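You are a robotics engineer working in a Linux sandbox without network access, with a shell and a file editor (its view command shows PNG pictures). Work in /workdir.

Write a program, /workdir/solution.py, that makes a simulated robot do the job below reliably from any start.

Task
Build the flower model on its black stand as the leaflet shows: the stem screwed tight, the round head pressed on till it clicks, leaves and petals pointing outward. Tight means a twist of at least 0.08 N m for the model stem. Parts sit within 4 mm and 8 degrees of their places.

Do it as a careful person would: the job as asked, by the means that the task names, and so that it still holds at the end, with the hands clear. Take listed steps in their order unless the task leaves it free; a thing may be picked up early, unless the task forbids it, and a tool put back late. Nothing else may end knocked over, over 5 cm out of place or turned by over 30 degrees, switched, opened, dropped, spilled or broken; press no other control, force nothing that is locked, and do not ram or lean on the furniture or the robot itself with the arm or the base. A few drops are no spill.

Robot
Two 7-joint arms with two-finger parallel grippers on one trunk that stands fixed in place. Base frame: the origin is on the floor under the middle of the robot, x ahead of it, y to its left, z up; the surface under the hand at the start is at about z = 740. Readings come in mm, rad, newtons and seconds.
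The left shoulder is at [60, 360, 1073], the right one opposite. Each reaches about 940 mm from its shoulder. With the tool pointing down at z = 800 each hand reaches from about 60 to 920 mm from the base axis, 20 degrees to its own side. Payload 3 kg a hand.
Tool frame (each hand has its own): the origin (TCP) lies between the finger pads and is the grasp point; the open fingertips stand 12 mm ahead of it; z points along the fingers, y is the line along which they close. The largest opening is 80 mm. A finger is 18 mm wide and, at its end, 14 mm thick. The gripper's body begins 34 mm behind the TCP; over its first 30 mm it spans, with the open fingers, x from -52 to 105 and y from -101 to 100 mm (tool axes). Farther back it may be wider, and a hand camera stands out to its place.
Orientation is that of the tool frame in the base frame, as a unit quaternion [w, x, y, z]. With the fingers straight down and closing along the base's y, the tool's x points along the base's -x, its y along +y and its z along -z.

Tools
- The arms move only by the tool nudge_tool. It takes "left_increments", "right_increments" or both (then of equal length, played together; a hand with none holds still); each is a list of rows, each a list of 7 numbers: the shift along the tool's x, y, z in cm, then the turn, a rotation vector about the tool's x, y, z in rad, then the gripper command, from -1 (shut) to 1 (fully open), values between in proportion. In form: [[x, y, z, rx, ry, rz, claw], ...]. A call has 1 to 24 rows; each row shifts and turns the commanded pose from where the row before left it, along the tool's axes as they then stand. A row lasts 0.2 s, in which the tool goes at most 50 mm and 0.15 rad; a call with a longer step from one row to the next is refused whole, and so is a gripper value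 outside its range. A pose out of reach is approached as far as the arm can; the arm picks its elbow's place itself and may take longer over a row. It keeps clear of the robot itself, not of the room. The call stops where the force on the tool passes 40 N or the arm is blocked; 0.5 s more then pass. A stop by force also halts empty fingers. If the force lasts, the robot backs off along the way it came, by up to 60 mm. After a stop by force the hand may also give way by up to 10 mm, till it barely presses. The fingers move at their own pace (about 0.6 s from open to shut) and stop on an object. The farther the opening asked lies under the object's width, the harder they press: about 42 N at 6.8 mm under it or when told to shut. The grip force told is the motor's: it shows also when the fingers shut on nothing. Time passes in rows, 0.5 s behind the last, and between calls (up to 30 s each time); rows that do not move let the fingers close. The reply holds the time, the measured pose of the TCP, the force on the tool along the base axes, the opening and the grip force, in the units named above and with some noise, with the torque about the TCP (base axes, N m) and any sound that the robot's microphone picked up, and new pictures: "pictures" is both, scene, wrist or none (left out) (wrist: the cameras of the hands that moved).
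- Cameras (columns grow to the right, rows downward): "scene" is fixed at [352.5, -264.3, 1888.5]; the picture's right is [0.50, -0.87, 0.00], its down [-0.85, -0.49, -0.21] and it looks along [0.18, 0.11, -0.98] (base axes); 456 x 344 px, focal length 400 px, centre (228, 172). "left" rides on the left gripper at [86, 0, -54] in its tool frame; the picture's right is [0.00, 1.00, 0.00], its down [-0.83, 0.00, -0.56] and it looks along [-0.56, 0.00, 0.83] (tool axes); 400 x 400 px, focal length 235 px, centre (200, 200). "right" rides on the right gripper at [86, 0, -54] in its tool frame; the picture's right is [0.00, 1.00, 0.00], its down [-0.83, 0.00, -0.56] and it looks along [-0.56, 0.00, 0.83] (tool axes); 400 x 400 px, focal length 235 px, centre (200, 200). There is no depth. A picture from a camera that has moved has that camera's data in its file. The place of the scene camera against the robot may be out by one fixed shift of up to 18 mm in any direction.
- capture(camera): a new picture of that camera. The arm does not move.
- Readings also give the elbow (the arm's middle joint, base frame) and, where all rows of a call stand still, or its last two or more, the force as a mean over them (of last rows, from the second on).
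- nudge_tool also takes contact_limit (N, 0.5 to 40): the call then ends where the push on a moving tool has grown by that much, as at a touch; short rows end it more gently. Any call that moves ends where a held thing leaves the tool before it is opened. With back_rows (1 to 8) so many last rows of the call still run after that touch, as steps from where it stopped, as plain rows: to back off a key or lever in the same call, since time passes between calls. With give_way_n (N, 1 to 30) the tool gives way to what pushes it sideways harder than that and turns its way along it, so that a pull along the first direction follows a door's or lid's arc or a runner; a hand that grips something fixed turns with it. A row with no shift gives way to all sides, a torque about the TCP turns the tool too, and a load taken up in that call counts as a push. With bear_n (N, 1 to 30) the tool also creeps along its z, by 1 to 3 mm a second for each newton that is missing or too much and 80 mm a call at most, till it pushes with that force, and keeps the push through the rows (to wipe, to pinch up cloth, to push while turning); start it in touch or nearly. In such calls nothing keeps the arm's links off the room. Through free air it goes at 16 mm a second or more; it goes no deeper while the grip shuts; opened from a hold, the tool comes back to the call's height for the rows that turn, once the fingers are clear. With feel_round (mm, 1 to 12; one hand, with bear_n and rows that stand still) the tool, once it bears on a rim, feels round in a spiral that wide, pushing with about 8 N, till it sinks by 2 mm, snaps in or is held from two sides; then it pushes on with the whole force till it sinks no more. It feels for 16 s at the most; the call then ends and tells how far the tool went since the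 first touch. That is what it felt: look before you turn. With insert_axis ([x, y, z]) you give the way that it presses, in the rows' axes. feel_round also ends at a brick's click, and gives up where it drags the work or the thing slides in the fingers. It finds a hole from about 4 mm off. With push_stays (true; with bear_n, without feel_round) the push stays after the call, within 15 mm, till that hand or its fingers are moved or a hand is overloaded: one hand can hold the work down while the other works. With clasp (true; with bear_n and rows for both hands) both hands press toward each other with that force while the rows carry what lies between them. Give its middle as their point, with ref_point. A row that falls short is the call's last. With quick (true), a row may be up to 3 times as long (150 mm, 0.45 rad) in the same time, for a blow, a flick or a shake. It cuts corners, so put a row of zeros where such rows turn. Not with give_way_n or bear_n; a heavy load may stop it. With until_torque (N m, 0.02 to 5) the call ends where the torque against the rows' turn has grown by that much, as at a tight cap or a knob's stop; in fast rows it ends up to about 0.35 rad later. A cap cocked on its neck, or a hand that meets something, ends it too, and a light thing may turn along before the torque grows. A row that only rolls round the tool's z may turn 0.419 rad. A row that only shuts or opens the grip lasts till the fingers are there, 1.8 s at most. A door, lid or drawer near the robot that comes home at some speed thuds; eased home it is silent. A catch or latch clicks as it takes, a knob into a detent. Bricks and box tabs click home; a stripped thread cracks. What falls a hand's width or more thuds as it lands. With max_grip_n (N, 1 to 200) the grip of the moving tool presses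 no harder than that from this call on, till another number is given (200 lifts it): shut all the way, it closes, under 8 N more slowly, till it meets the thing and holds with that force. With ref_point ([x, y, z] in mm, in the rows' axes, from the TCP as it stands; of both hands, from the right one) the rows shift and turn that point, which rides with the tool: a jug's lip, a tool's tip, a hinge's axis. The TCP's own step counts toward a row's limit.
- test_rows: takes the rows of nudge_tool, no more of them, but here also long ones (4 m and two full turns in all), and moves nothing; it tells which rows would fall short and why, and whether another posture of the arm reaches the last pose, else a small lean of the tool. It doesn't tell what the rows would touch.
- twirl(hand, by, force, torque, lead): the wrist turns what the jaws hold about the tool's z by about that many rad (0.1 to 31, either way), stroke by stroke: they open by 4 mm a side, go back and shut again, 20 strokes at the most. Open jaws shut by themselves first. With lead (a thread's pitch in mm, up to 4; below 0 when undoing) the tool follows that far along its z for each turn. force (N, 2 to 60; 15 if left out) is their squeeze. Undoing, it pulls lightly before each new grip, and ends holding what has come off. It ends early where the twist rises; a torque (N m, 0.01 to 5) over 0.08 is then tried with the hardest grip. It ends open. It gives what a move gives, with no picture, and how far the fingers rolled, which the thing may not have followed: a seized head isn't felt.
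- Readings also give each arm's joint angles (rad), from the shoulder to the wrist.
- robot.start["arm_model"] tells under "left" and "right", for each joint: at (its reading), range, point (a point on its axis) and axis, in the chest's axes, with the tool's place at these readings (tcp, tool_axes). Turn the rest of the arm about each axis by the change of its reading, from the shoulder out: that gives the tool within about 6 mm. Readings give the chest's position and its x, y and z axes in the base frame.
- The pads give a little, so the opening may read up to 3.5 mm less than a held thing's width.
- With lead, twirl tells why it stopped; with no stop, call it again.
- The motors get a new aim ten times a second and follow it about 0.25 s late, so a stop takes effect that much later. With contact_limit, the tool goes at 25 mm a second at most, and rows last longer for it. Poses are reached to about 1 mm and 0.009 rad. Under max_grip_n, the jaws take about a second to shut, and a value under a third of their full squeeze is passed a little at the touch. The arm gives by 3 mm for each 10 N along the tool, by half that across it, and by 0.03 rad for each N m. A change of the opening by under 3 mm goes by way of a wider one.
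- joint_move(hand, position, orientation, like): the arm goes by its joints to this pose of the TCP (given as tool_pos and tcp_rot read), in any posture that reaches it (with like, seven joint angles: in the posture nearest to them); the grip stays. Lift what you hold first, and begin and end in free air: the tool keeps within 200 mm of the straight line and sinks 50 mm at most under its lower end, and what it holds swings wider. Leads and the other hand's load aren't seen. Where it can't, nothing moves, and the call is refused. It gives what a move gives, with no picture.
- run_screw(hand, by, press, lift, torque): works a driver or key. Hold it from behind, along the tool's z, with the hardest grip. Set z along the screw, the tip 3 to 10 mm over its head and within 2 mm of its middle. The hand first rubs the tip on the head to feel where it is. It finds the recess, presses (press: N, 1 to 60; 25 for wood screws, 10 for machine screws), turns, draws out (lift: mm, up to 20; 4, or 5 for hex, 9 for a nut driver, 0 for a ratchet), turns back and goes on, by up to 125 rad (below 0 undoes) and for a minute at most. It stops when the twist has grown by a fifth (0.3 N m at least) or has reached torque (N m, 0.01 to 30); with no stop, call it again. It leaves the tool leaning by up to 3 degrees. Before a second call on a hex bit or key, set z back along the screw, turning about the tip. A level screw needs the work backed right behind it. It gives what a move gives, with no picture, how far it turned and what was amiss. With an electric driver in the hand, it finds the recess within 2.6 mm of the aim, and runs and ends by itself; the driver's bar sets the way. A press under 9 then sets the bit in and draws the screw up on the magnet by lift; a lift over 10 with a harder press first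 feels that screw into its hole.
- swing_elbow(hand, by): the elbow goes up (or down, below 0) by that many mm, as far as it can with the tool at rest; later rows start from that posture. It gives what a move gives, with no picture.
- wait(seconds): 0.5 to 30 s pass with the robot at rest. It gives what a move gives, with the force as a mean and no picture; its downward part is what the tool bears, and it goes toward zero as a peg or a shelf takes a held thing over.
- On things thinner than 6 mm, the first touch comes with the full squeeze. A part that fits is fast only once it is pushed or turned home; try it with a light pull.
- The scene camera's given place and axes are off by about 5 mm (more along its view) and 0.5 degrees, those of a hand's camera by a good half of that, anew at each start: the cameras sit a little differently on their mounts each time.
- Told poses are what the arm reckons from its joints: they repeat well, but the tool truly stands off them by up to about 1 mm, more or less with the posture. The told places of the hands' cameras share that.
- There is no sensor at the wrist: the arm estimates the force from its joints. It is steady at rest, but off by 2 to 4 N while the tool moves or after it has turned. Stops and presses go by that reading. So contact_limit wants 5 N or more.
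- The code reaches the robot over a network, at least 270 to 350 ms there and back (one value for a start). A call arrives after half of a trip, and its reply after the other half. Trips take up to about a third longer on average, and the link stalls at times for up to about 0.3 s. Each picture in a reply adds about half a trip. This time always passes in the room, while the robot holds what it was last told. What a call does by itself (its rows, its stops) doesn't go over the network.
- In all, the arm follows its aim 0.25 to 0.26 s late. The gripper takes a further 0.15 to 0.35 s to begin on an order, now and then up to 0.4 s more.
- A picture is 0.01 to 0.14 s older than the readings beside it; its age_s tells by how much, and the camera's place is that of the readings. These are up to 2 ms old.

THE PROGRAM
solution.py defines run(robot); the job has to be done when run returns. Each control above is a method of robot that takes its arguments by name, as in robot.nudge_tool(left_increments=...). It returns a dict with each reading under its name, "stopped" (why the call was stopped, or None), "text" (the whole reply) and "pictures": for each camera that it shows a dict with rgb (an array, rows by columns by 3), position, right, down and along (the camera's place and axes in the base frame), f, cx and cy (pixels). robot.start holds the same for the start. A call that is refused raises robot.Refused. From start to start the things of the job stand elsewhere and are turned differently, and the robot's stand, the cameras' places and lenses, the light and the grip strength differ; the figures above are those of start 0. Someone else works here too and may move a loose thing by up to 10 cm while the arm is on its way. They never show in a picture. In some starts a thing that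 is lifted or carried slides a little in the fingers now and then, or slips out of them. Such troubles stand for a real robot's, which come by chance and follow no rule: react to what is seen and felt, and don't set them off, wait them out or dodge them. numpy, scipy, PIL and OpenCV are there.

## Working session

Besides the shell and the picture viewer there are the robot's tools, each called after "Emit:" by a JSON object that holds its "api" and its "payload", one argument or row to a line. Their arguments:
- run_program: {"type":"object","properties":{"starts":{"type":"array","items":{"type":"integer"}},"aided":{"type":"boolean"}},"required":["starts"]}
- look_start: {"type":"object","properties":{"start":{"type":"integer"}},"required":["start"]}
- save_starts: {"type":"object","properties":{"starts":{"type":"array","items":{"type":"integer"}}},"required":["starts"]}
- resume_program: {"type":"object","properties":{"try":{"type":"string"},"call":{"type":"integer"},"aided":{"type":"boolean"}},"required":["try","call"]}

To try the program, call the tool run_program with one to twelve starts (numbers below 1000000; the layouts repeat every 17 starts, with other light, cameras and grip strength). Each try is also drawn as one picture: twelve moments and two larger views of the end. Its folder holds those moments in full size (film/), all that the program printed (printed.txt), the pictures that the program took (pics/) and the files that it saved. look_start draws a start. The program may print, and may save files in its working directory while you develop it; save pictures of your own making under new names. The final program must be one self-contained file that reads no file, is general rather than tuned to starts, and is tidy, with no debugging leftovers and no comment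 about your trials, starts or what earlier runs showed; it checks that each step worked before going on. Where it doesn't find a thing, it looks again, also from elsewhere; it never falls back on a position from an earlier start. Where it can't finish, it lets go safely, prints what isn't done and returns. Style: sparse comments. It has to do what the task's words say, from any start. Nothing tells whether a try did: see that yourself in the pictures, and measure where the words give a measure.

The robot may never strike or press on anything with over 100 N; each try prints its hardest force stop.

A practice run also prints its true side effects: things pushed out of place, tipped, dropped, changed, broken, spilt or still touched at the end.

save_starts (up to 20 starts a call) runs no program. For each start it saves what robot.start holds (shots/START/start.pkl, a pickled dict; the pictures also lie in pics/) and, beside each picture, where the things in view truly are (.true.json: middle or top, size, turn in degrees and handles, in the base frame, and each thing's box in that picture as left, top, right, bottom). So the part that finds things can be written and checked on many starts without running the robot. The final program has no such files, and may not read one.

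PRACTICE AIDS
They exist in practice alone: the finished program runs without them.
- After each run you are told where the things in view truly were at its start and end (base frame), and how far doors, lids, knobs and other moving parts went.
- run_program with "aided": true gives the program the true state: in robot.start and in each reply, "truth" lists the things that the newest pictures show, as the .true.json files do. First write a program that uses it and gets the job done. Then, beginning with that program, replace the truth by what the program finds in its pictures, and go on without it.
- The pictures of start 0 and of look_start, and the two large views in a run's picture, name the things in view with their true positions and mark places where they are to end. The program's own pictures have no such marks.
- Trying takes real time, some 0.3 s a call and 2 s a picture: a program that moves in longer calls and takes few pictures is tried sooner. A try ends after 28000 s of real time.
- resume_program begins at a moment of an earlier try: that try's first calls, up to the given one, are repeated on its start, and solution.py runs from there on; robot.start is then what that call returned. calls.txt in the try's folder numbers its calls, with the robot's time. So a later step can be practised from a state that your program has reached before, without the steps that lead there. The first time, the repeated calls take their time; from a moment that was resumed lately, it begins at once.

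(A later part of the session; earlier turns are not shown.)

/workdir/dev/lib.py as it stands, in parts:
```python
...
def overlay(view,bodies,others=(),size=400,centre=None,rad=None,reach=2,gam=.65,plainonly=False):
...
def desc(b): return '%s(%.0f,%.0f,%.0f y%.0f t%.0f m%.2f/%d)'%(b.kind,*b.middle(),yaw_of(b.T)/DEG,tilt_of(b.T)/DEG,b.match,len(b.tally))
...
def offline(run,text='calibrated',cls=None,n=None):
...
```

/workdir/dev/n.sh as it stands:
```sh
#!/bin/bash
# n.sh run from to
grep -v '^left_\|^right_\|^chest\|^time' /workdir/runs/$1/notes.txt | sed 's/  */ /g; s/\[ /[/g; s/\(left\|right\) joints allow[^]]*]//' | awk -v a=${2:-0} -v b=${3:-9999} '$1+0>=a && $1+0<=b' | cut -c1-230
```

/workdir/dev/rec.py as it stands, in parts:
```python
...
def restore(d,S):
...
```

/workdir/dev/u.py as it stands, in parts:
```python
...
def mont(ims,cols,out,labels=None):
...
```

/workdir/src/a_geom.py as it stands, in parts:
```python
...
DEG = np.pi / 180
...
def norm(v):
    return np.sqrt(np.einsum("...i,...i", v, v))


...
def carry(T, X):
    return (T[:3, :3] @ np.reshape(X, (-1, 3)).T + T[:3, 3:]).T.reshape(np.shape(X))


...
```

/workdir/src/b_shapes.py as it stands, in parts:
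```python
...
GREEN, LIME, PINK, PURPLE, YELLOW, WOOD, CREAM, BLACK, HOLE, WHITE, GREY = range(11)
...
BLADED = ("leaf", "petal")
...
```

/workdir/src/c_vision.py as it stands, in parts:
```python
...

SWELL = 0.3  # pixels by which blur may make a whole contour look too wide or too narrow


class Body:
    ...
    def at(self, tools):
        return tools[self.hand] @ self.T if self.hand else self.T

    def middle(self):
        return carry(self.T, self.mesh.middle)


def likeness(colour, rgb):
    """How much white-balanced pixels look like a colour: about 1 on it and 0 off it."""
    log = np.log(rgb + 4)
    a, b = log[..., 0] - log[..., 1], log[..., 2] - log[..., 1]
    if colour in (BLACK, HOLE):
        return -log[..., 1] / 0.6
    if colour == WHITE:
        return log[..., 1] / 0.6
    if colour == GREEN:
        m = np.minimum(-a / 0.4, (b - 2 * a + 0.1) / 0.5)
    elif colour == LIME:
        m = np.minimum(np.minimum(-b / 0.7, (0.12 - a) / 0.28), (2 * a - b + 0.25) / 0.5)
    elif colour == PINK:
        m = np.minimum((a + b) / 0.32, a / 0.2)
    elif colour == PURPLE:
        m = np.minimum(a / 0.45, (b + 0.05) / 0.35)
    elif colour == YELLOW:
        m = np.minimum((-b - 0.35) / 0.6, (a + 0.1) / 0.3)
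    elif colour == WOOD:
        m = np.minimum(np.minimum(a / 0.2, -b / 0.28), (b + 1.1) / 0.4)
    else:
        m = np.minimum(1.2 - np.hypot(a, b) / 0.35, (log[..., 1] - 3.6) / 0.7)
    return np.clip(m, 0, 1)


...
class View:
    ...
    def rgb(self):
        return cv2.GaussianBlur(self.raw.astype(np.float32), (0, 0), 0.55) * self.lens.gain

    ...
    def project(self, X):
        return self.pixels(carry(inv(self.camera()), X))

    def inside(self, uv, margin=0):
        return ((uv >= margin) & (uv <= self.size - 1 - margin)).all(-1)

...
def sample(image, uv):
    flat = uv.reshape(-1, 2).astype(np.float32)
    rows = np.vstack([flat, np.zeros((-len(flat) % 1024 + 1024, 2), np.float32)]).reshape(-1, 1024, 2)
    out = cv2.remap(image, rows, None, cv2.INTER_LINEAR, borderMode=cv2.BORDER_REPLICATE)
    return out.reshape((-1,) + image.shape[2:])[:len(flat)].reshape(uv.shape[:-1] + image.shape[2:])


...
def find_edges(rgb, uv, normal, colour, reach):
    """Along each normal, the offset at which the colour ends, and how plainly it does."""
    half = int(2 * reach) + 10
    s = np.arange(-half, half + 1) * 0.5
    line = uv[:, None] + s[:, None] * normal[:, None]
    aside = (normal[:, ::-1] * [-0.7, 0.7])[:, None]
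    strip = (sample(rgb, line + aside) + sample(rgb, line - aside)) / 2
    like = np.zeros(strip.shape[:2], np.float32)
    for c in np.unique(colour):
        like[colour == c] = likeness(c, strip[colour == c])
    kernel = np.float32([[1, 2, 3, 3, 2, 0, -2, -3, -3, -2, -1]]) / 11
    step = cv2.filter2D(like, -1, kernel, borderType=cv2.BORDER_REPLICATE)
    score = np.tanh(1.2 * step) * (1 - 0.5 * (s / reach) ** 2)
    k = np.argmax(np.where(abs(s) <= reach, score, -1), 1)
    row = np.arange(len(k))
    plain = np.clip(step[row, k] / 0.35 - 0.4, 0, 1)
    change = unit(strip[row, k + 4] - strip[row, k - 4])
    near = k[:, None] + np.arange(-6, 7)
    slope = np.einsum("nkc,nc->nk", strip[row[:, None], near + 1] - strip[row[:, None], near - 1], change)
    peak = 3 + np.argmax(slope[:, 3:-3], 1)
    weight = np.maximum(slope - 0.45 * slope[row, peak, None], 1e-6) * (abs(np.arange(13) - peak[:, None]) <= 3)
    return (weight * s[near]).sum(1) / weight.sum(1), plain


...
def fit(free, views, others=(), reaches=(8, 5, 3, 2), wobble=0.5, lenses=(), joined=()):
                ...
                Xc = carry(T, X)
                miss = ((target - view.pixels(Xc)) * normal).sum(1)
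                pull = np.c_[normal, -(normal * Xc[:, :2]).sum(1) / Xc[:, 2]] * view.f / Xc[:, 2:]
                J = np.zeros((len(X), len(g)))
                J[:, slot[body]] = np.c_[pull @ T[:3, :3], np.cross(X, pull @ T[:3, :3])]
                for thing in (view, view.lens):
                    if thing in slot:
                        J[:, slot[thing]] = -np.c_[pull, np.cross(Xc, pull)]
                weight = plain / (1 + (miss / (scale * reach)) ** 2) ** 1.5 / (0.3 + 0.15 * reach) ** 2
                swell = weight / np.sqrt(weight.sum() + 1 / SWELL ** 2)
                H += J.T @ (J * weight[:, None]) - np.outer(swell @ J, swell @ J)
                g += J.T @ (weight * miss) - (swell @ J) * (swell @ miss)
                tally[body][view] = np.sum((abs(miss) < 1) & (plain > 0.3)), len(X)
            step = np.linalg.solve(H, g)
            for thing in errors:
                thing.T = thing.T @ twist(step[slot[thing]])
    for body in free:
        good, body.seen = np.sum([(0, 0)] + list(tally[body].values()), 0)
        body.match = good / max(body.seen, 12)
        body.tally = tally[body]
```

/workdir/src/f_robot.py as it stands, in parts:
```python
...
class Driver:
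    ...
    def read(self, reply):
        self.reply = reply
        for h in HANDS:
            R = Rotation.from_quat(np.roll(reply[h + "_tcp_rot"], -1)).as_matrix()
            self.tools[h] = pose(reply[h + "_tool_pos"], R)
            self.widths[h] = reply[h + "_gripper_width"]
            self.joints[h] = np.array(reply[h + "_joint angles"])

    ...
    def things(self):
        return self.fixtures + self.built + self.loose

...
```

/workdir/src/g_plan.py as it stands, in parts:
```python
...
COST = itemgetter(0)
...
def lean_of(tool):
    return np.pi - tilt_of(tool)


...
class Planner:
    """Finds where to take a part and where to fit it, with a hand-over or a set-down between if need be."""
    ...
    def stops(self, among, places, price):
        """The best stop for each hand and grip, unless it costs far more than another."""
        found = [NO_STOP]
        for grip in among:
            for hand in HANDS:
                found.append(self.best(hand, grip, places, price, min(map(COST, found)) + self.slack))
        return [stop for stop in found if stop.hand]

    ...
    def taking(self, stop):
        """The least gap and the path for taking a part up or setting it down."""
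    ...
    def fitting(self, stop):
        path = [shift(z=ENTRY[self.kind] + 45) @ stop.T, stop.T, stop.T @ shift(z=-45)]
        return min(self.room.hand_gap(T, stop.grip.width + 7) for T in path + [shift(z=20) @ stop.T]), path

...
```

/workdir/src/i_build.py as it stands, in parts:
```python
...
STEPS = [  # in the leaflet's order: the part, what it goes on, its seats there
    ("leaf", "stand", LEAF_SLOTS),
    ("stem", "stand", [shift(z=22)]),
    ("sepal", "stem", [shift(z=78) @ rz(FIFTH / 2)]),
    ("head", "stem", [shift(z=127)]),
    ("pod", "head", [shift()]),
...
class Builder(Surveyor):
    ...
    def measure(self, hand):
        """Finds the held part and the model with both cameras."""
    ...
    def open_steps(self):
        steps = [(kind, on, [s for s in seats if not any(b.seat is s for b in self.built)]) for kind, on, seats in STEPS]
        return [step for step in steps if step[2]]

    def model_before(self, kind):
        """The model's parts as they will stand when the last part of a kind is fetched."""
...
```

```bash
cd /workdir && export OMP_NUM_THREADS=1 OPENBLAS_NUM_THREADS=1 && cat > tmp/x.py <<'E'
exec(open('/workdir/dev/lib.py').read())
d=offline('010_start56',cls=Builder,n=580)
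print([desc(b) for b in d.loose+d.built[:1]])
base=[b for b in d.built if b.kind=='head'][0]
P=Planner(d,[b for b in d.loose if b.kind=='stamen'])
for s in d.open_steps()[0][2]:
    puts=P.stops([g for g in P.grips if g.final],[((base,s),base.T@s,0,0)],P.fitting)
    for p in sorted(puts,key=COST)[:6]: print('  ',p.hand,round(p.cost,2),round(p.grip.cost,2),p.grip.T[:3,3],p.grip.T[:3,2],round(P.fitting(p)[0],1))
for p in sorted(P.takes,key=COST)[:5]: print(' take ',p.hand,round(p.cost,2),p.grip.T[:3,3],p.grip.T[:3,2],P.taking(p)[0])
d=offline('010_start56',cls=Builder,n=231)
for b in d.loose:
    if b.kind=='stamen':
        print(desc(b),[[(round(s.cost,1),round(lean_of(s.T)/DEG),s.grip.final) for s in Planner(d,[b],(),tc,0).takes] for tc in ((),d.model_before('stamen'))])
d=offline('010_start56',cls=Builder,n=603)
st=[b for b in d.loose if b.kind=='stamen']
ns=[i for i in d.V if 600<i<641 and d.V[i].inside(d.V[i].project(st[0].middle()))][:6]
mont([overlay(d.V[i],st,size=250,rad=50) for i in ns]+[overlay(d.V[i],st,size=250,rad=50,plainonly=True,gam=1) for i in ns],6,'tmp/a.png',ns+ns)
for i in ns:
    v=d.V[i]; print(sample(v.rgb(),v.project(carry(st[0].T,[(0,0,20),(0,0,35),(0,0,-25)]))).round().tolist())
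E
python tmp/x.py
```

```text
['stamen(607,-268,787 y15 t0 m0.00/0)', 'stigma(387,-480,746 y-47 t85 m0.00/0)', 'stand(639,-134,757 y95 t0 m0.00/0)']
   right 0.04 0.0 [ 0.  -0.  61.5] [-0.  0. -1.] 7.4
   right 0.04 0.0 [-0.   0.  61.5] [ 0.  0. -1.] 7.4
   left 0.05 0.0 [-0.   0.  61.5] [ 0.  0. -1.] 7.4
   left 0.05 0.0 [ 0.  -0.  61.5] [-0.  0. -1.] 7.4
   right 0.56 0.12 [ 1.2  -0.   61.29] [-0.34  0.   -0.94] 4.1
   left 0.56 0.12 [ 1.2  -0.   61.29] [-0.34  0.   -0.94] 3.7
 take  right 0.85 [ 2.01 -0.   60.87] [-0.57  0.   -0.82] 7.00652677063889
 take  right 1.61 [ 2.68 -0.   60.25] [-0.77  0.   -0.64] 5.71717326015214
 take  right 1.67 [ 2.68  0.   60.25] [-0.77  0.   -0.64] 4.908734576408626
 take  right 1.74 [ 2.01  0.   60.87] [-0.57  0.   -0.82] 4.052778787128318
 take  right 2.51 [10.89  0.   30.29] [-0.87  0.   -0.5 ] 6.937474252577795
stamen(593,-445,787 y50 t1 m0.00/0) [[(np.float64(0.0), 1, True)], [(np.float64(0.0), 1, True)]]
stamen(597,-400,787 y57 t0 m0.00/0) [[(np.float64(0.0), 0, True)], [(np.float64(0.0), 0, True)]]
stamen(600,-356,787 y52 t0 m0.00/0) [[(np.float64(0.0), 0, True)], [(np.float64(0.0), 0, True)]]
stamen(604,-312,787 y-2 t0 m0.00/0) [[(np.float64(0.0), 0, True)], [(np.float64(0.0), 0, True)]]
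stamen(607,-268,787 y17 t0 m0.00/0) [[(np.float64(0.0), 0, True)], [(np.float64(0.9), 20, True)]]
[[157.0, 152.0, 144.0], [156.0, 145.0, 128.0], [152.0, 151.0, 151.0]]
[[129.0, 124.0, 116.0], [124.0, 118.0, 109.0], [117.0, 117.0, 118.0]]
[[155.0, 155.0, 149.0], [147.0, 145.0, 137.0], [115.0, 118.0, 120.0]]
[[147.0, 142.0, 131.0], [139.0, 132.0, 122.0], [134.0, 135.0, 132.0]]
[[171.0, 168.0, 160.0], [170.0, 166.0, 161.0], [156.0, 158.0, 153.0]]
[[146.0, 140.0, 132.0], [146.0, 140.0, 131.0], [118.0, 118.0, 116.0]]
```

View /workdir/tmp/a.png

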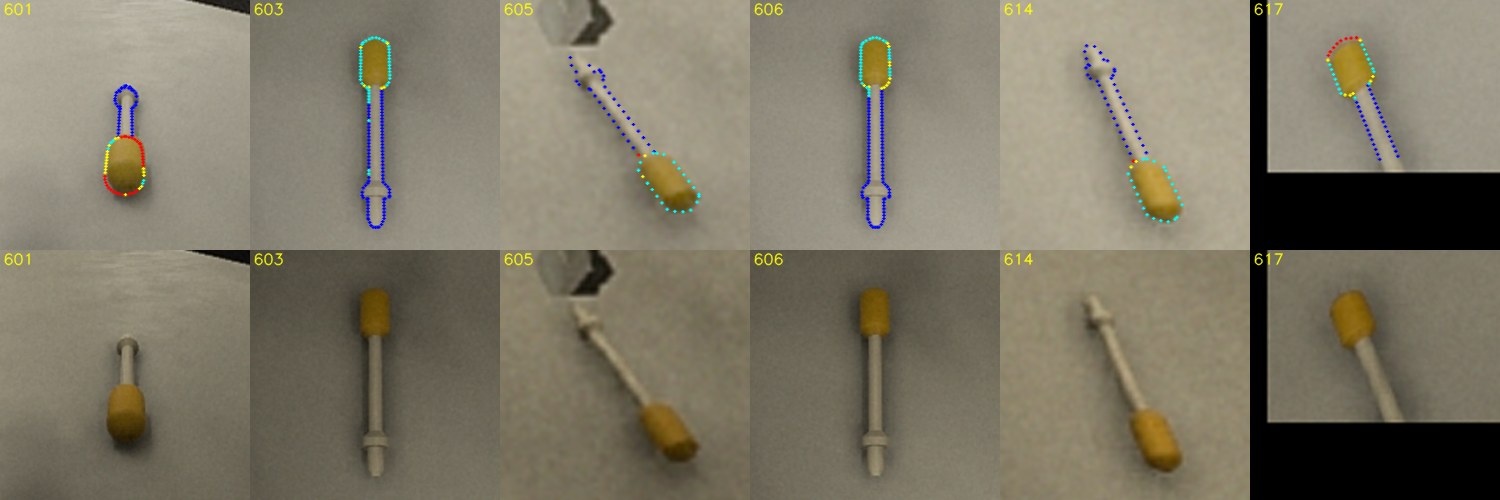

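```bash
cd /workdir && export OMP_NUM_THREADS=1 OPENBLAS_NUM_THREADS=1 && for r in 51 52 59; do dev/n.sh 010_start$r | grep -B2 "not seen in the" | grep -v "^--" | cut -c1-150; done; dev/n.sh 010_start59 | grep -B32 -m1 "leaf does not go in" | grep -v STOP | cut -c1-130
```

```text
677 1224s in hand 0.34 175 [-0.35 -0.27 0.15 0.11 0.36 0.68]
677 1224s measure [[36, 115, 22, 62], [156, 157, 189, 189], [28, 30], [127, 157, 61, 64]] grip [0.88 -0.29 -0.61 -0.65 -0.72 1.19]
677 1224s TROUBLE the stamen is not seen in the fingers
466 878s in hand 0.39 187 [-0.58 -0.37 0.34 -0.56 1.25 0.03]
466 878s measure [[31, 114, 39, 73], [149, 149, 166, 167], [19, 26], [152, 161, 46, 54]] grip [-1.01 -0.4 0.62 -0.42 1.22 1.36]
466 878s TROUBLE the stamen is not seen in the fingers
710 1310s in hand 0.49 178 [-1.62 -0.42 0.62 -0.71 1. 0.02]
710 1310s measure [[60, 114, 8, 51], [157, 157, 192, 192], [26, 31], [95, 98, 42, 53]] grip [-0.59 -0.45 -0.03 -0.77 0.65 0.92]
710 1310s TROUBLE the stamen is not seen in the fingers
498 906s in hand 0.45 191 [-0.06 -0.29 -0.48 -0.33 0.84 1.25]
498 906s measure [[44, 117, 37, 72], [117, 117, 178, 183], [24, 30], [146, 163, 54, 61]] grip [-0.55 -0.34 -0.16 -0.36 1.05 1.66]
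498 906s TROUBLE the stamen is not seen in the fingers
602 1076s in hand 0.42 182 [-2.05 -0.28 0.42 -0.23 1.87 -0.57]
602 1076s measure [[56, 110, 15, 65], [77, 77, 177, 184], [2, 4, 23, 30], [101, 110, 47, 53]] grip [-0.8 -0.25 -0.35 -0.14 1.38 -0.46]
602 1076s TROUBLE the stamen is not seen in the fingers
649 1160s in hand 0.48 199 [-3.49 0.25 1.71 -4.55 7.25 0.06]
649 1160s measure [[38, 127, 44, 69], [191, 192, 176, 182], [16, 28], [123, 131, 47, 56]] grip [-0.39 0.22 0.27 -4.33 6.78 -0.78]
649 1160s TROUBLE the stamen is not seen in the fingers
80 160s watch 0.80 0.80
82 160s in hand 0.75 206 [-0.73 0.4 0.3 0.02 -0.88 0.04]
82 160s measure [[91, 146, 53, 56], [567, 588, 120, 130]] grip [-0.39 0.44 -0.42 0.1 -0.12 0.44]
82 160s off [0.04 0.23 58.1 -0.16 -0.04 -0.39] gap 10.03
86 166s in hand 0.77 235 [3.07 0.59 -3.48 0.43 -0.39 0.73]
86 166s measure [[128, 169, 47, 58], [661, 672, 28, 62]] grip [2.54 0.6 -3.51 0.47 0.39 0.74]
86 166s off [-1.84 0.31 19.89 -0.66 0.58 -0.71] gap 6.81
88 169s lined [-0.28 0.51 15.16 0.19 -0.19 0.1 ]
89 170s down [-0.34 0.45 15.17 0.04 -0.02 0.1 ]
90 173s pressed 15.06
91 177s felt 3.36  / the left tool went since the first touch: [-1.1, 2.6, -11.4] / stopped in row 8 (left hand): it sank and bear
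92 180s pressed hard 3.17
96 182s in hand 0.76 236 [3.1 0.49 -3.33 0.61 -1.01 0.52]
96 182s measure [[102, 150, 52, 60], [630, 645, 29, 61]] grip [1.69 0.56 -3.07 0.52 -0.06 0.6 ]
96 182s off [-1.32 0.09 16.28 0.37 -0.77 0.27] gap 7.22
98 186s lined [-0.17 0.24 14.2 0.08 0.05 0.27]
99 187s down [-0.95 0.41 11.8 0.08 0.05 0.27]
100 190s pressed 3.00
101 192s pressed hard 2.90
105 195s in hand 0.76 237 [3.29 0.54 -3.36 0.94 -1.09 0.82]
105 195s measure [[113, 159, 50, 62], [636, 650, 8, 61]] grip [2.57 0.56 -3.34 0.88 -0.27 0.8 ]
105 195s off [-1.69 -0.39 16.25 -0.32 -0.06 0.06] gap 6.78
107 199s lined [0.69 0.33 14.94 0.15 -0.41 0.05]
108 200s down [0.8 0.37 14.94 -0.01 -0.4 0.05]
109 202s pressed 14.83
110 209s felt 3.87  / the left tool went since the first touch: [-1.0, -0.3, -11.0] / stopped in row 8 (left hand): it sank and be
111 211s pressed hard 3.67
113 214s TROUBLE the leaf does not go in
```

```bash
cd /workdir && export OMP_NUM_THREADS=1 OPENBLAS_NUM_THREADS=1 && cat > dev/h.py <<'E'
# h.py run:call ... : the held part in the two views ending at call, as noted and as by the grip
exec(open('/workdir/dev/lib.py').read())
ims=[];lab=[]
for a in sys.argv[1:]:
    run,n=a.split(':'); n=int(n); d=offline(run,cls=Builder,n=n); p=list(d.held.values())[0]
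    for T in (p.T,inv(p.grip.T)):
        p.T=T
        for i in (n-1,n):
            v=d.V[i]; v.held=[p]; c=carry(p.at(v.tools),[0,0,5 if p.kind in BLADED else 25])
            ims.append(overlay(v,[p],d.things(),size=330,centre=c,rad=45)); lab.append(f'{run[-2:]}:{i}')
mont(ims,4,'tmp/a.png',lab)
E
python dev/h.py 010_start59:86 010_start51:677 010_start59:602
```

```text
(no output)
```

View /workdir/tmp/a.png

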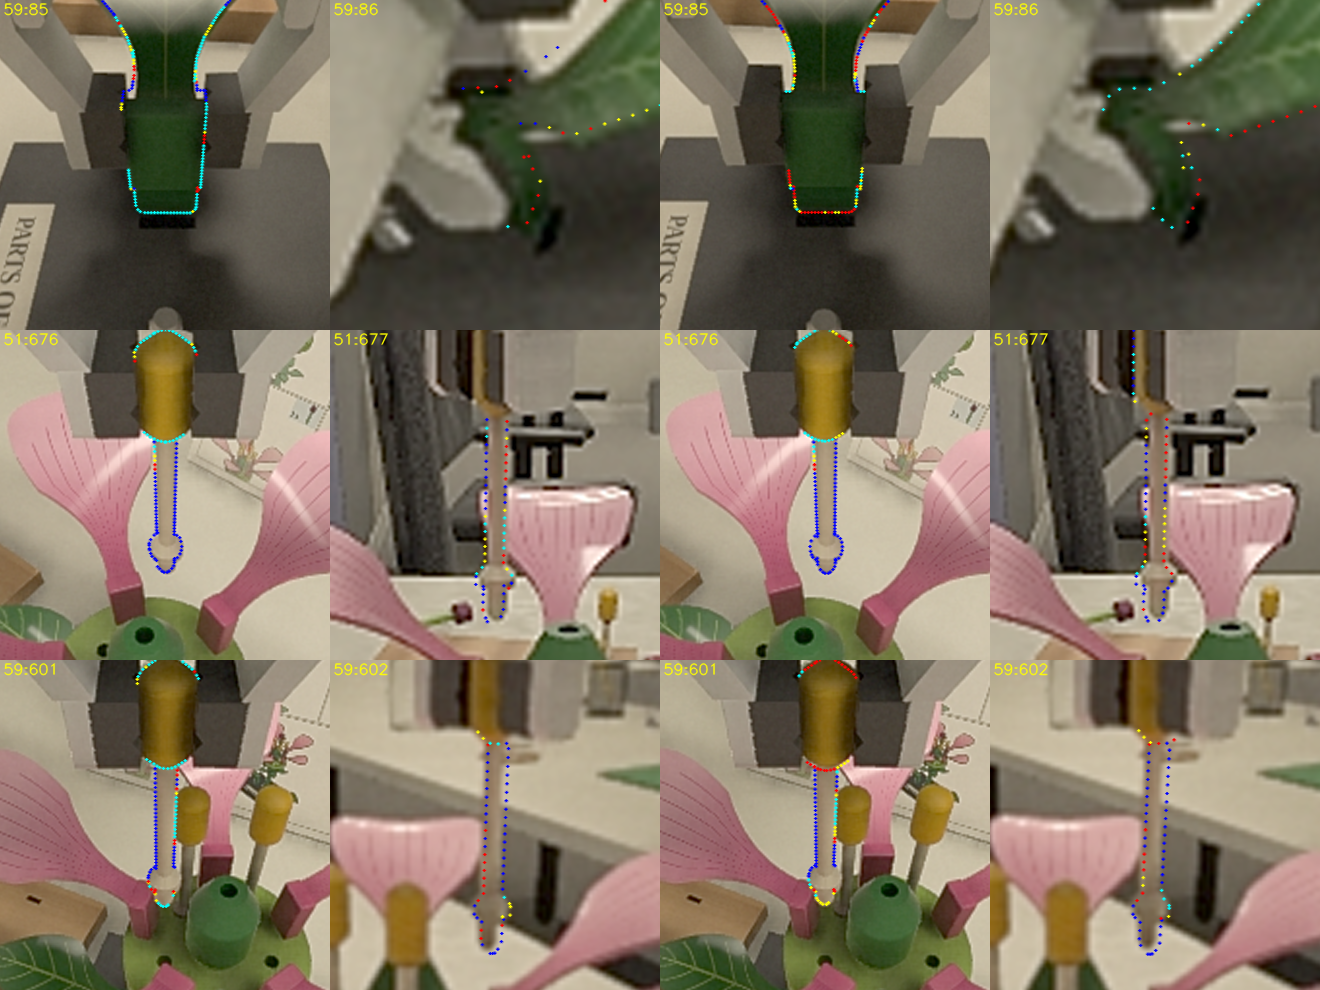

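```bash
cd /workdir && export OMP_NUM_THREADS=1 OPENBLAS_NUM_THREADS=1 && cp -r src old/src2 && cat > dev/replay.py <<'E'
# replays the two measures before each first insertion; tells where the part then seems to be once it is seated
exec(open('/workdir/dev/lib.py').read())
from multiprocessing import Pool
for a in sys.argv[2:]: exec(a)
def one(run):
    d=offline(run,cls=Builder,n=99999); S=pickle.load(open(f'/workdir/runs/{run}/states.pkl','rb')); out=[]
    plans=[i for i,s in enumerate(S) if s[1].startswith('PLAN')]+[len(S)]
    for a,b in zip(plans,plans[1:]):
        seg=S[a:b]; ms=[i for i,s in enumerate(seg) if s[1].startswith('measure')]
        if len(ms)<3 or seg[0][2]['held'] or any(s[1].startswith('pass') for s in seg): continue
        pr=[s for s in seg[ms[1]:ms[2]] if s[1].startswith(('pressed','felt'))]
        if not pr: continue
        restore(d,seg[ms[0]-1][2]); hand,p=list(d.held.items())[0]; p.T=inv(p.grip.T); mt=[]
        try:
            for i in ms[:2]:
                n=seg[i][0]; d.read([r for _,_,r in d.L[:n+1] if isinstance(r,dict) and 'left_tool_pos' in r][-1])
                def view(h):
                    v=next(d.V[j] for j in (n-1,n) if d.V[j].hand==h); v.held=[p]; return v
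                d.view=view; d.measure(hand); mt.append(p.match)
        except Trouble as e: out.append((p.kind,run,n,None,str(e))); continue
        d.read(d.L[pr[-1][0]][2]); _,on,seats=next(s for s in STEPS if s[0]==p.kind); base=next(b for b in d.built if b.kind==on)
        off=min(((inv(base.T@s)@p.at(d.tools))[:3,3] for s in seats),key=norm)
        out.append((p.kind,run,n,np.r_[off,(p.T@p.grip.T)[:3,3]*0+(p.T-inv(p.grip.T))[:3,3],min(mt)],''))
    return out
R=sum(Pool(2).map(one,sorted(os.path.basename(r) for r in glob.glob(f'/workdir/runs/{sys.argv[1]}*'))),[])
for k,_,_ in STEPS:
    X=np.array([r[3] for r in R if r[0]==k and r[3] is not None])
    if len(X): print('%-7s n%3d off'%(k,len(X)),X[:,:3].mean(0),X[:,:3].std(0),'hand',X[:,3:6].mean(0),X[:,3:6].std(0),'match %.2f %.2f'%(X[:,6].mean(),X[:,6].min()))
for r in R:
    if r[3] is None or norm(r[3][:3]-[0,0,4.5*(r[0]=='stem')])>2: print(r)
E
time python dev/replay.py 010
```

```text
leaf    n 13 off [0.05 0.13 0.64] [0.91 0.3  1.  ] hand [ 0.69  0.12 -0.74] [0.95 0.24 1.09] match 0.80 0.65
stem    n  3 off [0.2  0.21 4.55] [0.31 0.54 0.26] hand [ 0.06 -0.02  0.51] [0.12 0.41 0.58] match 0.91 0.86
sepal   n  5 off [-0.07 -0.26  1.04] [0.16 0.28 0.25] hand [-0.39 -0.28  0.35] [0.44 0.07 0.36] match 0.89 0.81
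head    n  5 off [ 0.21 -0.35 -1.21] [0.3  0.2  0.46] hand [-0.09 -0.11  0.24] [0.2  0.24 0.19] match 0.91 0.87
pod     n  5 off [-0.15  0.15  0.44] [0.28 0.28 0.16] hand [ 0.3  -0.23 -0.2 ] [0.7  0.27 0.53] match 0.84 0.79
petal   n 21 off [0.02 0.06 0.6 ] [0.59 0.46 1.24] hand [ 1.41  0.06 -1.1 ] [2.1  0.34 1.  ] match 0.84 0.74
stamen  n 14 off [-0.13  0.06  1.07] [0.67 0.43 2.46] hand [0.78 0.28 0.05] [2.11 1.23 0.7 ] match 0.58 0.46
stigma  n  3 off [-0.26  0.33 -0.13] [0.54 1.02 0.26] hand [-0.14 -0.55 -0.93] [0.53 0.91 0.57] match 0.91 0.90
('leaf', '010_start51', 77, array([-1.48, -0.13,  2.42,  2.54,  0.28, -2.49,  0.71]), '')
('stigma', '010_start51', 882, array([-0.81,  1.77, -0.48, -0.76, -1.83, -1.23,  0.9 ]), '')
('petal', '010_start52', 430, array([ 0.2 ,  1.57,  5.82, -6.84,  1.01,  2.71,  0.8 ]), '')
('stamen', '010_start52', 579, array([-2.39,  0.18,  9.77,  7.96,  4.64, -1.41,  0.5 ]), '')
('head', '010_start56', 189, array([-0.09, -0.18, -2.12, -0.15, -0.2 ,  0.18,  0.88]), '')
('leaf', '010_start59', 86, array([-2.07,  0.23,  3.17,  2.7 ,  0.42, -3.51,  0.71]), '')
real	0m35.424s
user	1m5.413s
sys	0m1.630s
```

```bash
cd /workdir && export OMP_NUM_THREADS=1 OPENBLAS_NUM_THREADS=1 && python - <<'E'
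p='/workdir/src/c_vision.py'; s=open(p).read()
s=s.replace('''SWELL = 0.3  # pixels by which blur may make a whole contour look too wide or too narrow
''','''SWELL = 0.3  # pixels by which blur may make a whole contour look too wide or too narrow
ROUGH = 0.3  # mm by which a shape may be off the real thing
''')
s=s.replace('''                swell = weight / np.sqrt(weight.sum() + 1 / SWELL ** 2)
                H += J.T @ (J * weight[:, None]) - np.outer(swell @ J, swell @ J)
                g += J.T @ (weight * miss) - (swell @ J) * (swell @ miss)
''','''                rough, arm = ROUGH * view.f / Xc[:, 2], target - target.mean(0)
                bias = np.c_[np.hypot(SWELL, rough), rough * (normal * arm).sum(1) / (norm(arm).mean() + 1)]
                A = np.c_[J, miss].T * weight
                C = np.linalg.solve(np.eye(2) + bias.T * weight @ bias, (A @ bias).T)
                G = A @ np.c_[J, miss] - A @ bias @ C
                H += G[:-1, :-1]
                g += G[:-1, -1]
''')
open(p,'w').write(s)
E
python dev/replay.py 010; python - <<'E'
p='/workdir/src/c_vision.py'; s=open(p).read()
s=s.replace("m = np.minimum(-a / 0.4, (b - 2 * a + 0.1) / 0.5)","m = np.minimum(-a / 0.4, (b - 2 * a + 0.1) / 0.5 + 8 * np.maximum(3.95 - log[..., 1], 0))")
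s=s.replace('''    step = cv2.filter2D(like, -1, kernel, borderType=cv2.BORDER_REPLICATE)
''','''    step = cv2.filter2D(like, -1, kernel)
    contrast = np.minimum(norm(cv2.filter2D(np.log(strip + 4), -1, kernel)) / 0.35, 0.6)
    step += contrast * (colour == CREAM)[:, None]
''')
open(p,'w').write(s)
E
python dev/replay.py 010
```

```text
leaf    n 10 off [0.75 0.17 0.68] [1.83 0.25 0.73] hand [ 0.    0.09 -0.54] [1.65 0.33 1.19] match 0.73 0.53
stem    n  3 off [0.16 0.11 4.86] [0.36 0.41 0.07] hand [ 0.07 -0.03  0.3 ] [0.2  0.4  0.55] match 0.90 0.84
sepal   n  5 off [ 0.19 -0.12  0.65] [0.2  0.53 0.24] hand [-0.9  -0.29  0.83] [0.5  0.07 0.41] match 0.86 0.79
head    n  5 off [ 0.23 -0.13 -1.26] [0.2  0.17 0.45] hand [-0.46 -0.13  0.61] [0.31 0.26 0.08] match 0.88 0.78
pod     n  5 off [-0.06  0.08  0.68] [0.23 0.35 0.11] hand [-0.09 -0.26  0.07] [0.86 0.24 0.55] match 0.85 0.81
petal   n 20 off [0.14 0.1  0.85] [1.2  0.39 2.1 ] hand [ 1.28  0.04 -0.97] [1.1  0.28 0.65] match 0.83 0.74
stamen  n 12 off [ 0.13 -0.02  0.59] [0.2  0.86 0.42] hand [ 0.59 -0.08  0.07] [0.81 0.22 0.67] match 0.60 0.47
stigma  n  3 off [-0.47  0.18 -0.19] [0.66 0.9  0.34] hand [-0.33 -0.47 -0.98] [0.74 0.8  0.65] match 0.92 0.90
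('leaf', '010_start51', 250, None, 'the leaf is not seen in the fingers')
('stamen', '010_start51', 850, array([-0.06,  2.12,  1.06,  2.78, -0.27, -1.6 ,  0.47]), '')
('stigma', '010_start51', 882, array([-1.22,  1.46, -0.65, -1.28, -1.6 , -1.5 ,  0.93]), '')
('leaf', '010_start52', 52, None, 'the leaf is not seen in the fingers')
('petal', '010_start52', 430, array([-4.18,  1.13,  9.83, -1.39,  0.39,  0.5 ,  0.8 ]), '')
('stamen', '010_start52', 579, None, 'the stamen is not seen in the fingers')
('head', '010_start56', 189, array([ 0.11, -0.16, -2.15, -0.52, -0.22,  0.52,  0.88]), '')
('petal', '010_start56', 250, array([ 2.13, -0.32, -0.12, -0.79,  0.18,  0.23,  0.84]), '')
('petal', '010_start56', 306, None, 'the petal is not seen in the fingers')
('leaf', '010_start57', 52, None, 'the leaf is not seen in the fingers')
('leaf', '010_start57', 103, array([ 6.13, -0.  , -0.92, -4.82, -0.73,  1.82,  0.53]), '')
('stamen', '010_start59', 761, None, 'the stamen is not seen in the fingers')
leaf    n  9 off [0.12 0.19 0.62] [0.37 0.26 0.31] hand [ 0.49  0.2  -0.52] [0.43 0.22 0.66] match 0.76 0.65
stem    n  3 off [0.19 0.03 4.94] [0.37 0.33 0.15] hand [ 0.16 -0.03  0.22] [0.31 0.41 0.51] match 0.90 0.84
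sepal   n  5 off [ 0.19 -0.12  0.66] [0.2  0.52 0.23] hand [-0.89 -0.28  0.83] [0.5  0.07 0.41] match 0.87 0.81
head    n  5 off [ 0.23 -0.12 -1.24] [0.2  0.14 0.44] hand [-0.46 -0.13  0.61] [0.3  0.26 0.08] match 0.88 0.78
pod     n  5 off [-0.05  0.07  0.67] [0.23 0.38 0.1 ] hand [-0.11 -0.29  0.08] [0.87 0.25 0.56] match 0.84 0.77
petal   n 20 off [0.14 0.11 0.83] [1.23 0.39 2.11] hand [ 1.31  0.05 -0.99] [1.1  0.28 0.65] match 0.83 0.74
stamen  n 13 off [ 0.14 -0.23  0.7 ] [0.28 0.97 0.41] hand [ 0.32 -0.05 -0.01] [1.12 0.23 0.62] match 0.84 0.58
stigma  n  3 off [-0.49  0.26 -0.17] [0.66 0.91 0.35] hand [-0.34 -0.47 -0.96] [0.71 0.8  0.63] match 0.92 0.90
('leaf', '010_start51', 250, None, 'the leaf is not seen in the fingers')
('stigma', '010_start51', 882, array([-1.23,  1.55, -0.65, -1.28, -1.6 , -1.5 ,  0.93]), '')
('leaf', '010_start52', 52, None, 'the leaf is not seen in the fingers')
('petal', '010_start52', 430, array([-4.19,  1.12,  9.87, -1.39,  0.39,  0.5 ,  0.79]), '')
('stamen', '010_start52', 579, None, 'the stamen is not seen in the fingers')
('head', '010_start56', 189, array([ 0.09, -0.16, -2.12, -0.51, -0.21,  0.51,  0.88]), '')
('petal', '010_start56', 250, array([ 2.11, -0.31, -0.12, -0.79,  0.18,  0.23,  0.84]), '')
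('petal', '010_start56', 306, None, 'the petal is not seen in the fingers')
('leaf', '010_start57', 52, None, 'the leaf is not seen in the fingers')
('leaf', '010_start57', 103, None, 'the leaf is not seen in the fingers')
('stamen', '010_start59', 761, array([-0.36, -2.91,  1.35, -2.78,  0.09, -0.64,  0.58]), '')
```

```bash
cd /workdir && export OMP_NUM_THREADS=1 OPENBLAS_NUM_THREADS=1 && python - <<'E'
p='/workdir/src/c_vision.py'; s=open(p).read()
a=s.index("                weight = plain / (1 + (miss"); b=s.index("                tally[body][view] =")
s=s[:a]+'''                near = view.f / Xc[:, 2]
                noise = (0.3 + 0.15 * reach) ** 2 + 5 * ROUGH ** 2 * near ** 3
                weight = plain / (1 + (miss / (scale * reach + ROUGH * near)) ** 2) ** 1.5 / noise
                swell = weight / np.sqrt(weight.sum() + 1 / (SWELL + ROUGH * near.mean()) ** 2)
                H += J.T @ (J * weight[:, None]) - np.outer(swell @ J, swell @ J)
                g += J.T @ (weight * miss) - (swell @ J) * (swell @ miss)
'''+s[b:]
s=s.replace("np.sum((abs(miss) < 1) & (plain > 0.3))","np.sum((abs(miss) < np.maximum(1, 0.7 * near)) & (plain > 0.3))")
s=s.replace("ROUGH = 0.3","ROUGH = 0.2")
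open(p,'w').write(s)
E
python dev/replay.py 010; python dev/replay.py 010 ROUGH=0.35
```

```text
leaf    n 13 off [0.2  0.07 0.3 ] [0.53 0.36 0.41] hand [ 0.41  0.13 -0.47] [0.41 0.26 0.6 ] match 0.84 0.67
stem    n  3 off [0.21 0.15 4.46] [0.37 0.54 0.17] hand [ 0.04 -0.04  0.59] [0.16 0.38 0.49] match 0.95 0.90
sepal   n  5 off [ 0.06 -0.17  0.91] [0.18 0.4  0.22] hand [-0.67 -0.28  0.58] [0.55 0.08 0.45] match 0.90 0.84
head    n  5 off [ 0.24 -0.26 -1.19] [0.27 0.14 0.44] hand [-0.18 -0.12  0.3 ] [0.22 0.25 0.14] match 0.94 0.89
pod     n  5 off [-0.12  0.09  0.48] [0.17 0.3  0.09] hand [ 0.32 -0.29 -0.12] [0.79 0.24 0.55] match 0.85 0.81
petal   n 21 off [0.4  0.06 0.45] [0.63 0.47 1.53] hand [ 1.06  0.08 -1.  ] [1.77 0.35 0.85] match 0.89 0.76
stamen  n 14 off [-0.13 -0.05  1.23] [0.79 0.47 2.5 ] hand [ 1.01  0.28 -0.03] [2.11 1.25 0.69] match 0.86 0.60
stigma  n  3 off [-0.28 -0.07 -0.08] [0.46 0.39 0.23] hand [-0.26 -0.11 -0.91] [0.45 0.29 0.54] match 0.94 0.90
('petal', '010_start52', 430, array([-0.55,  1.66,  7.01, -5.77,  1.04,  1.91,  0.83]), '')
('stamen', '010_start52', 579, array([-2.87, -0.26, 10.16,  8.35,  4.73, -1.72,  0.6 ]), '')
('head', '010_start56', 189, array([-0.05, -0.18, -2.07, -0.19, -0.2 ,  0.18,  0.89]), '')
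('petal', '010_start56', 446, array([ 1.73, -0.07, -1.1 ,  0.1 , -0.07,  0.31,  0.93]), '')
leaf    n 13 off [0.17 0.1  0.32] [0.59 0.35 0.44] hand [ 0.45  0.12 -0.48] [0.46 0.25 0.56] match 0.85 0.65
stem    n  3 off [0.22 0.1  4.38] [0.36 0.54 0.23] hand [ 0.06 -0.07  0.68] [0.2  0.36 0.46] match 0.94 0.90
sepal   n  5 off [ 0.08 -0.16  0.85] [0.21 0.45 0.2 ] hand [-0.75 -0.28  0.65] [0.56 0.08 0.46] match 0.90 0.84
head    n  5 off [ 0.23 -0.18 -1.23] [0.25 0.08 0.43] hand [-0.24 -0.13  0.34] [0.24 0.26 0.14] match 0.94 0.89
pod     n  5 off [-0.04  0.06  0.47] [0.14 0.31 0.06] hand [ 0.31 -0.28 -0.03] [0.8  0.24 0.55] match 0.85 0.81
petal   n 21 off [0.5  0.06 0.47] [0.83 0.49 1.78] hand [ 0.98  0.07 -1.02] [1.62 0.35 0.74] match 0.89 0.75
stamen  n 14 off [-0.   -0.02  1.27] [0.33 0.46 2.53] hand [ 0.89  0.24 -0.05] [1.59 1.06 0.64] match 0.85 0.60
stigma  n  3 off [-0.2  -0.19 -0.09] [0.37 0.27 0.22] hand [-0.25 -0.03 -0.87] [0.41 0.16 0.5 ] match 0.94 0.90
('petal', '010_start52', 430, array([-1.17,  1.66,  8.13, -4.81,  0.99,  1.08,  0.85]), '')
('stamen', '010_start52', 579, array([-0.73,  0.26, 10.29,  6.26,  3.97, -1.47,  0.6 ]), '')
('head', '010_start56', 189, array([-0.04, -0.16, -2.08, -0.21, -0.2 ,  0.2 ,  0.89]), '')
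('petal', '010_start56', 280, array([ 2.27,  0.12, -0.42,  0.27, -0.15, -0.47,  0.96]), '')
('petal', '010_start56', 446, array([ 2.41, -0.07, -1.22, -0.58, -0.11,  0.43,  0.92]), '')
```

```bash
cd /workdir && export OMP_NUM_THREADS=1 OPENBLAS_NUM_THREADS=1 && dev/n.sh 010_start52 420 445 | grep -v STOP | cut -c1-150;  dev/n.sh 010_start52 570 612 | grep -v STOP | cut -c1-150; python dev/h.py 010_start52:430 010_start52:579 010_start56:446
```

```text
420 REFUSED joint_move it found no way there; nothing moved
421 REFUSED joint_move it found no way there; nothing moved
424 814s watch 0.22 0.22
426 814s in hand 0.86 124 [-0.16 0.16 0.17 -0.29 -0.62 -0.21]
426 814s measure [[107, 126], [105, 106, 151, 151], [32, 35], [213, 215, 37, 43]] grip [-0.14 0.16 0.14 -0.29 -0.6 -0.22]
426 814s off [-1.03 0.9 57.65 0.42 -0.66 0.1 ] gap 2.26
430 819s in hand 0.80 122 [-1.31 0.1 3.74 -1.01 -10.17 -0.81]
430 819s measure [[99, 116, 3, 11], [126, 126, 150, 151], [32, 35], [224, 236, 30, 36]] grip [-1.89 0.01 3.94 -1.63 -9.91 -1.51]
430 819s off [5.97 0.89 13.47 1.78 -9.31 0.78] gap 1.57
432 823s lined [-0.1 0.28 14.23 0.14 0.18 -0.01]
433 825s down [0.42 0.47 6.13 0.14 0.18 -0.01]
434 828s pressed 5.83
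435 830s pressed hard 5.82
439 832s in hand 0.94 126 [-0.14 0.16 0.22 -0.26 -0.66 -0.31]
439 832s measure [[110, 117, 3, 7], [117, 117, 152, 153], [33, 35], [215, 219, 35, 43]] grip [-0.33 0.19 0.27 -0.22 -0.48 -0.23]
439 832s off [-5.59 -0.7 18.07 -1.78 9.52 -1.12] gap 2.73
441 837s lined [0.56 0.38 13.49 0.22 -0.1 -0.17]
442 839s down [0.72 -0.03 -0.5 0.22 -0.1 -0.17]
443 841s pressed -1.00
445 841s in hand 0.98 95 [0.4 0.15 0.26 -0.45 -0.89 -0.41]
445 841s measure [[85, 85, 7, 8], [132, 132, 150, 153], [33, 35], [222, 227, 27, 32]] grip [0.32 0.12 0.02 -0.63 -0.06 -0.6 ]
571 1046s watch 0.48 -1.20
575 1052s in hand 0.63 183 [0.5 -0.33 -1.47 -0.2 0.61 -0.23]
575 1052s measure [[58, 122, 49, 61], [88, 88, 187, 187], [16, 23], [111, 117, 52, 59]] grip [-0.43 -0.45 -0.94 -1.24 3.93 0.17]
575 1052s off [-4.25 0.69 56.86 1.13 3.74 -0.13] gap 8.45
579 1057s in hand 0.56 147 [-4.3 0.09 1.44 -4.27 5.94 1.65]
579 1057s measure [[41, 95, 27, 40], [121, 121, 187, 187], [18, 25], [111, 126, 52, 59]] grip [-0.42 -0.13 -0.65 -4.31 7.87 1.93]
579 1057s off [-4.2 4.24 15.2 3.35 3.91 -1.21] gap 7.82
581 1061s lined [-0.03 0.57 12.68 -0.01 -0.08 0.15]
582 1063s down [-0.17 -0.36 10.48 -0.16 -0.01 0.14]
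583 1065s pressed 10.28
584 1082s felt 9.77  / the right tool went since the first touch: [-0.9, -2.9, -0.5]
588 1084s in hand 0.62 164 [-4.61 -0.12 1.76 -3.71 5.63 2.54]
588 1084s measure [[43, 105, 41, 56], [122, 122, 185, 185], [17, 24], [121, 138, 54, 60]] grip [-0.31 -0.03 -0.62 -3.52 6.14 2.2 ]
588 1084s off [2.77 4.18 14.1 -0.39 -1.47 1.28] gap 7.88
590 1088s lined [0.34 -0.01 12.99 -0.15 -0.15 -0.16]
591 1090s down [0.21 -0.49 10.09 -0.15 -0.15 -0.16]
592 1092s pressed 9.89
593 1110s felt 9.46  / the right tool went since the first touch: [1.7, -1.5, -0.6]
597 1112s in hand 0.63 154 [-4.47 -0.18 1.95 -4.22 1.03 2. ]
597 1112s measure [[38, 94, 39, 51], [124, 124, 184, 184], [17, 23], [123, 133, 55, 61]] grip [-0.08 -0.25 -0.62 -4.15 3.05 1.13]
597 1112s off [1.09 4.22 14.75 0.81 -3.19 1.09] gap 8.09
599 1116s lined [0.04 -0.66 12.98 -0.17 -0.08 0.03]
600 1117s down [-0.31 -1.18 9.98 -0.17 -0.08 0.03]
601 1120s pressed 9.78
602 1137s felt 9.50  / the right tool went since the first touch: [-0.5, 1.9, -0.5]
604 1139s TROUBLE the stamen does not go in
608 1145s in hand 0.51 102 [4.34 -0.46 -2.74 -1.03 -16.44 4.57]
```

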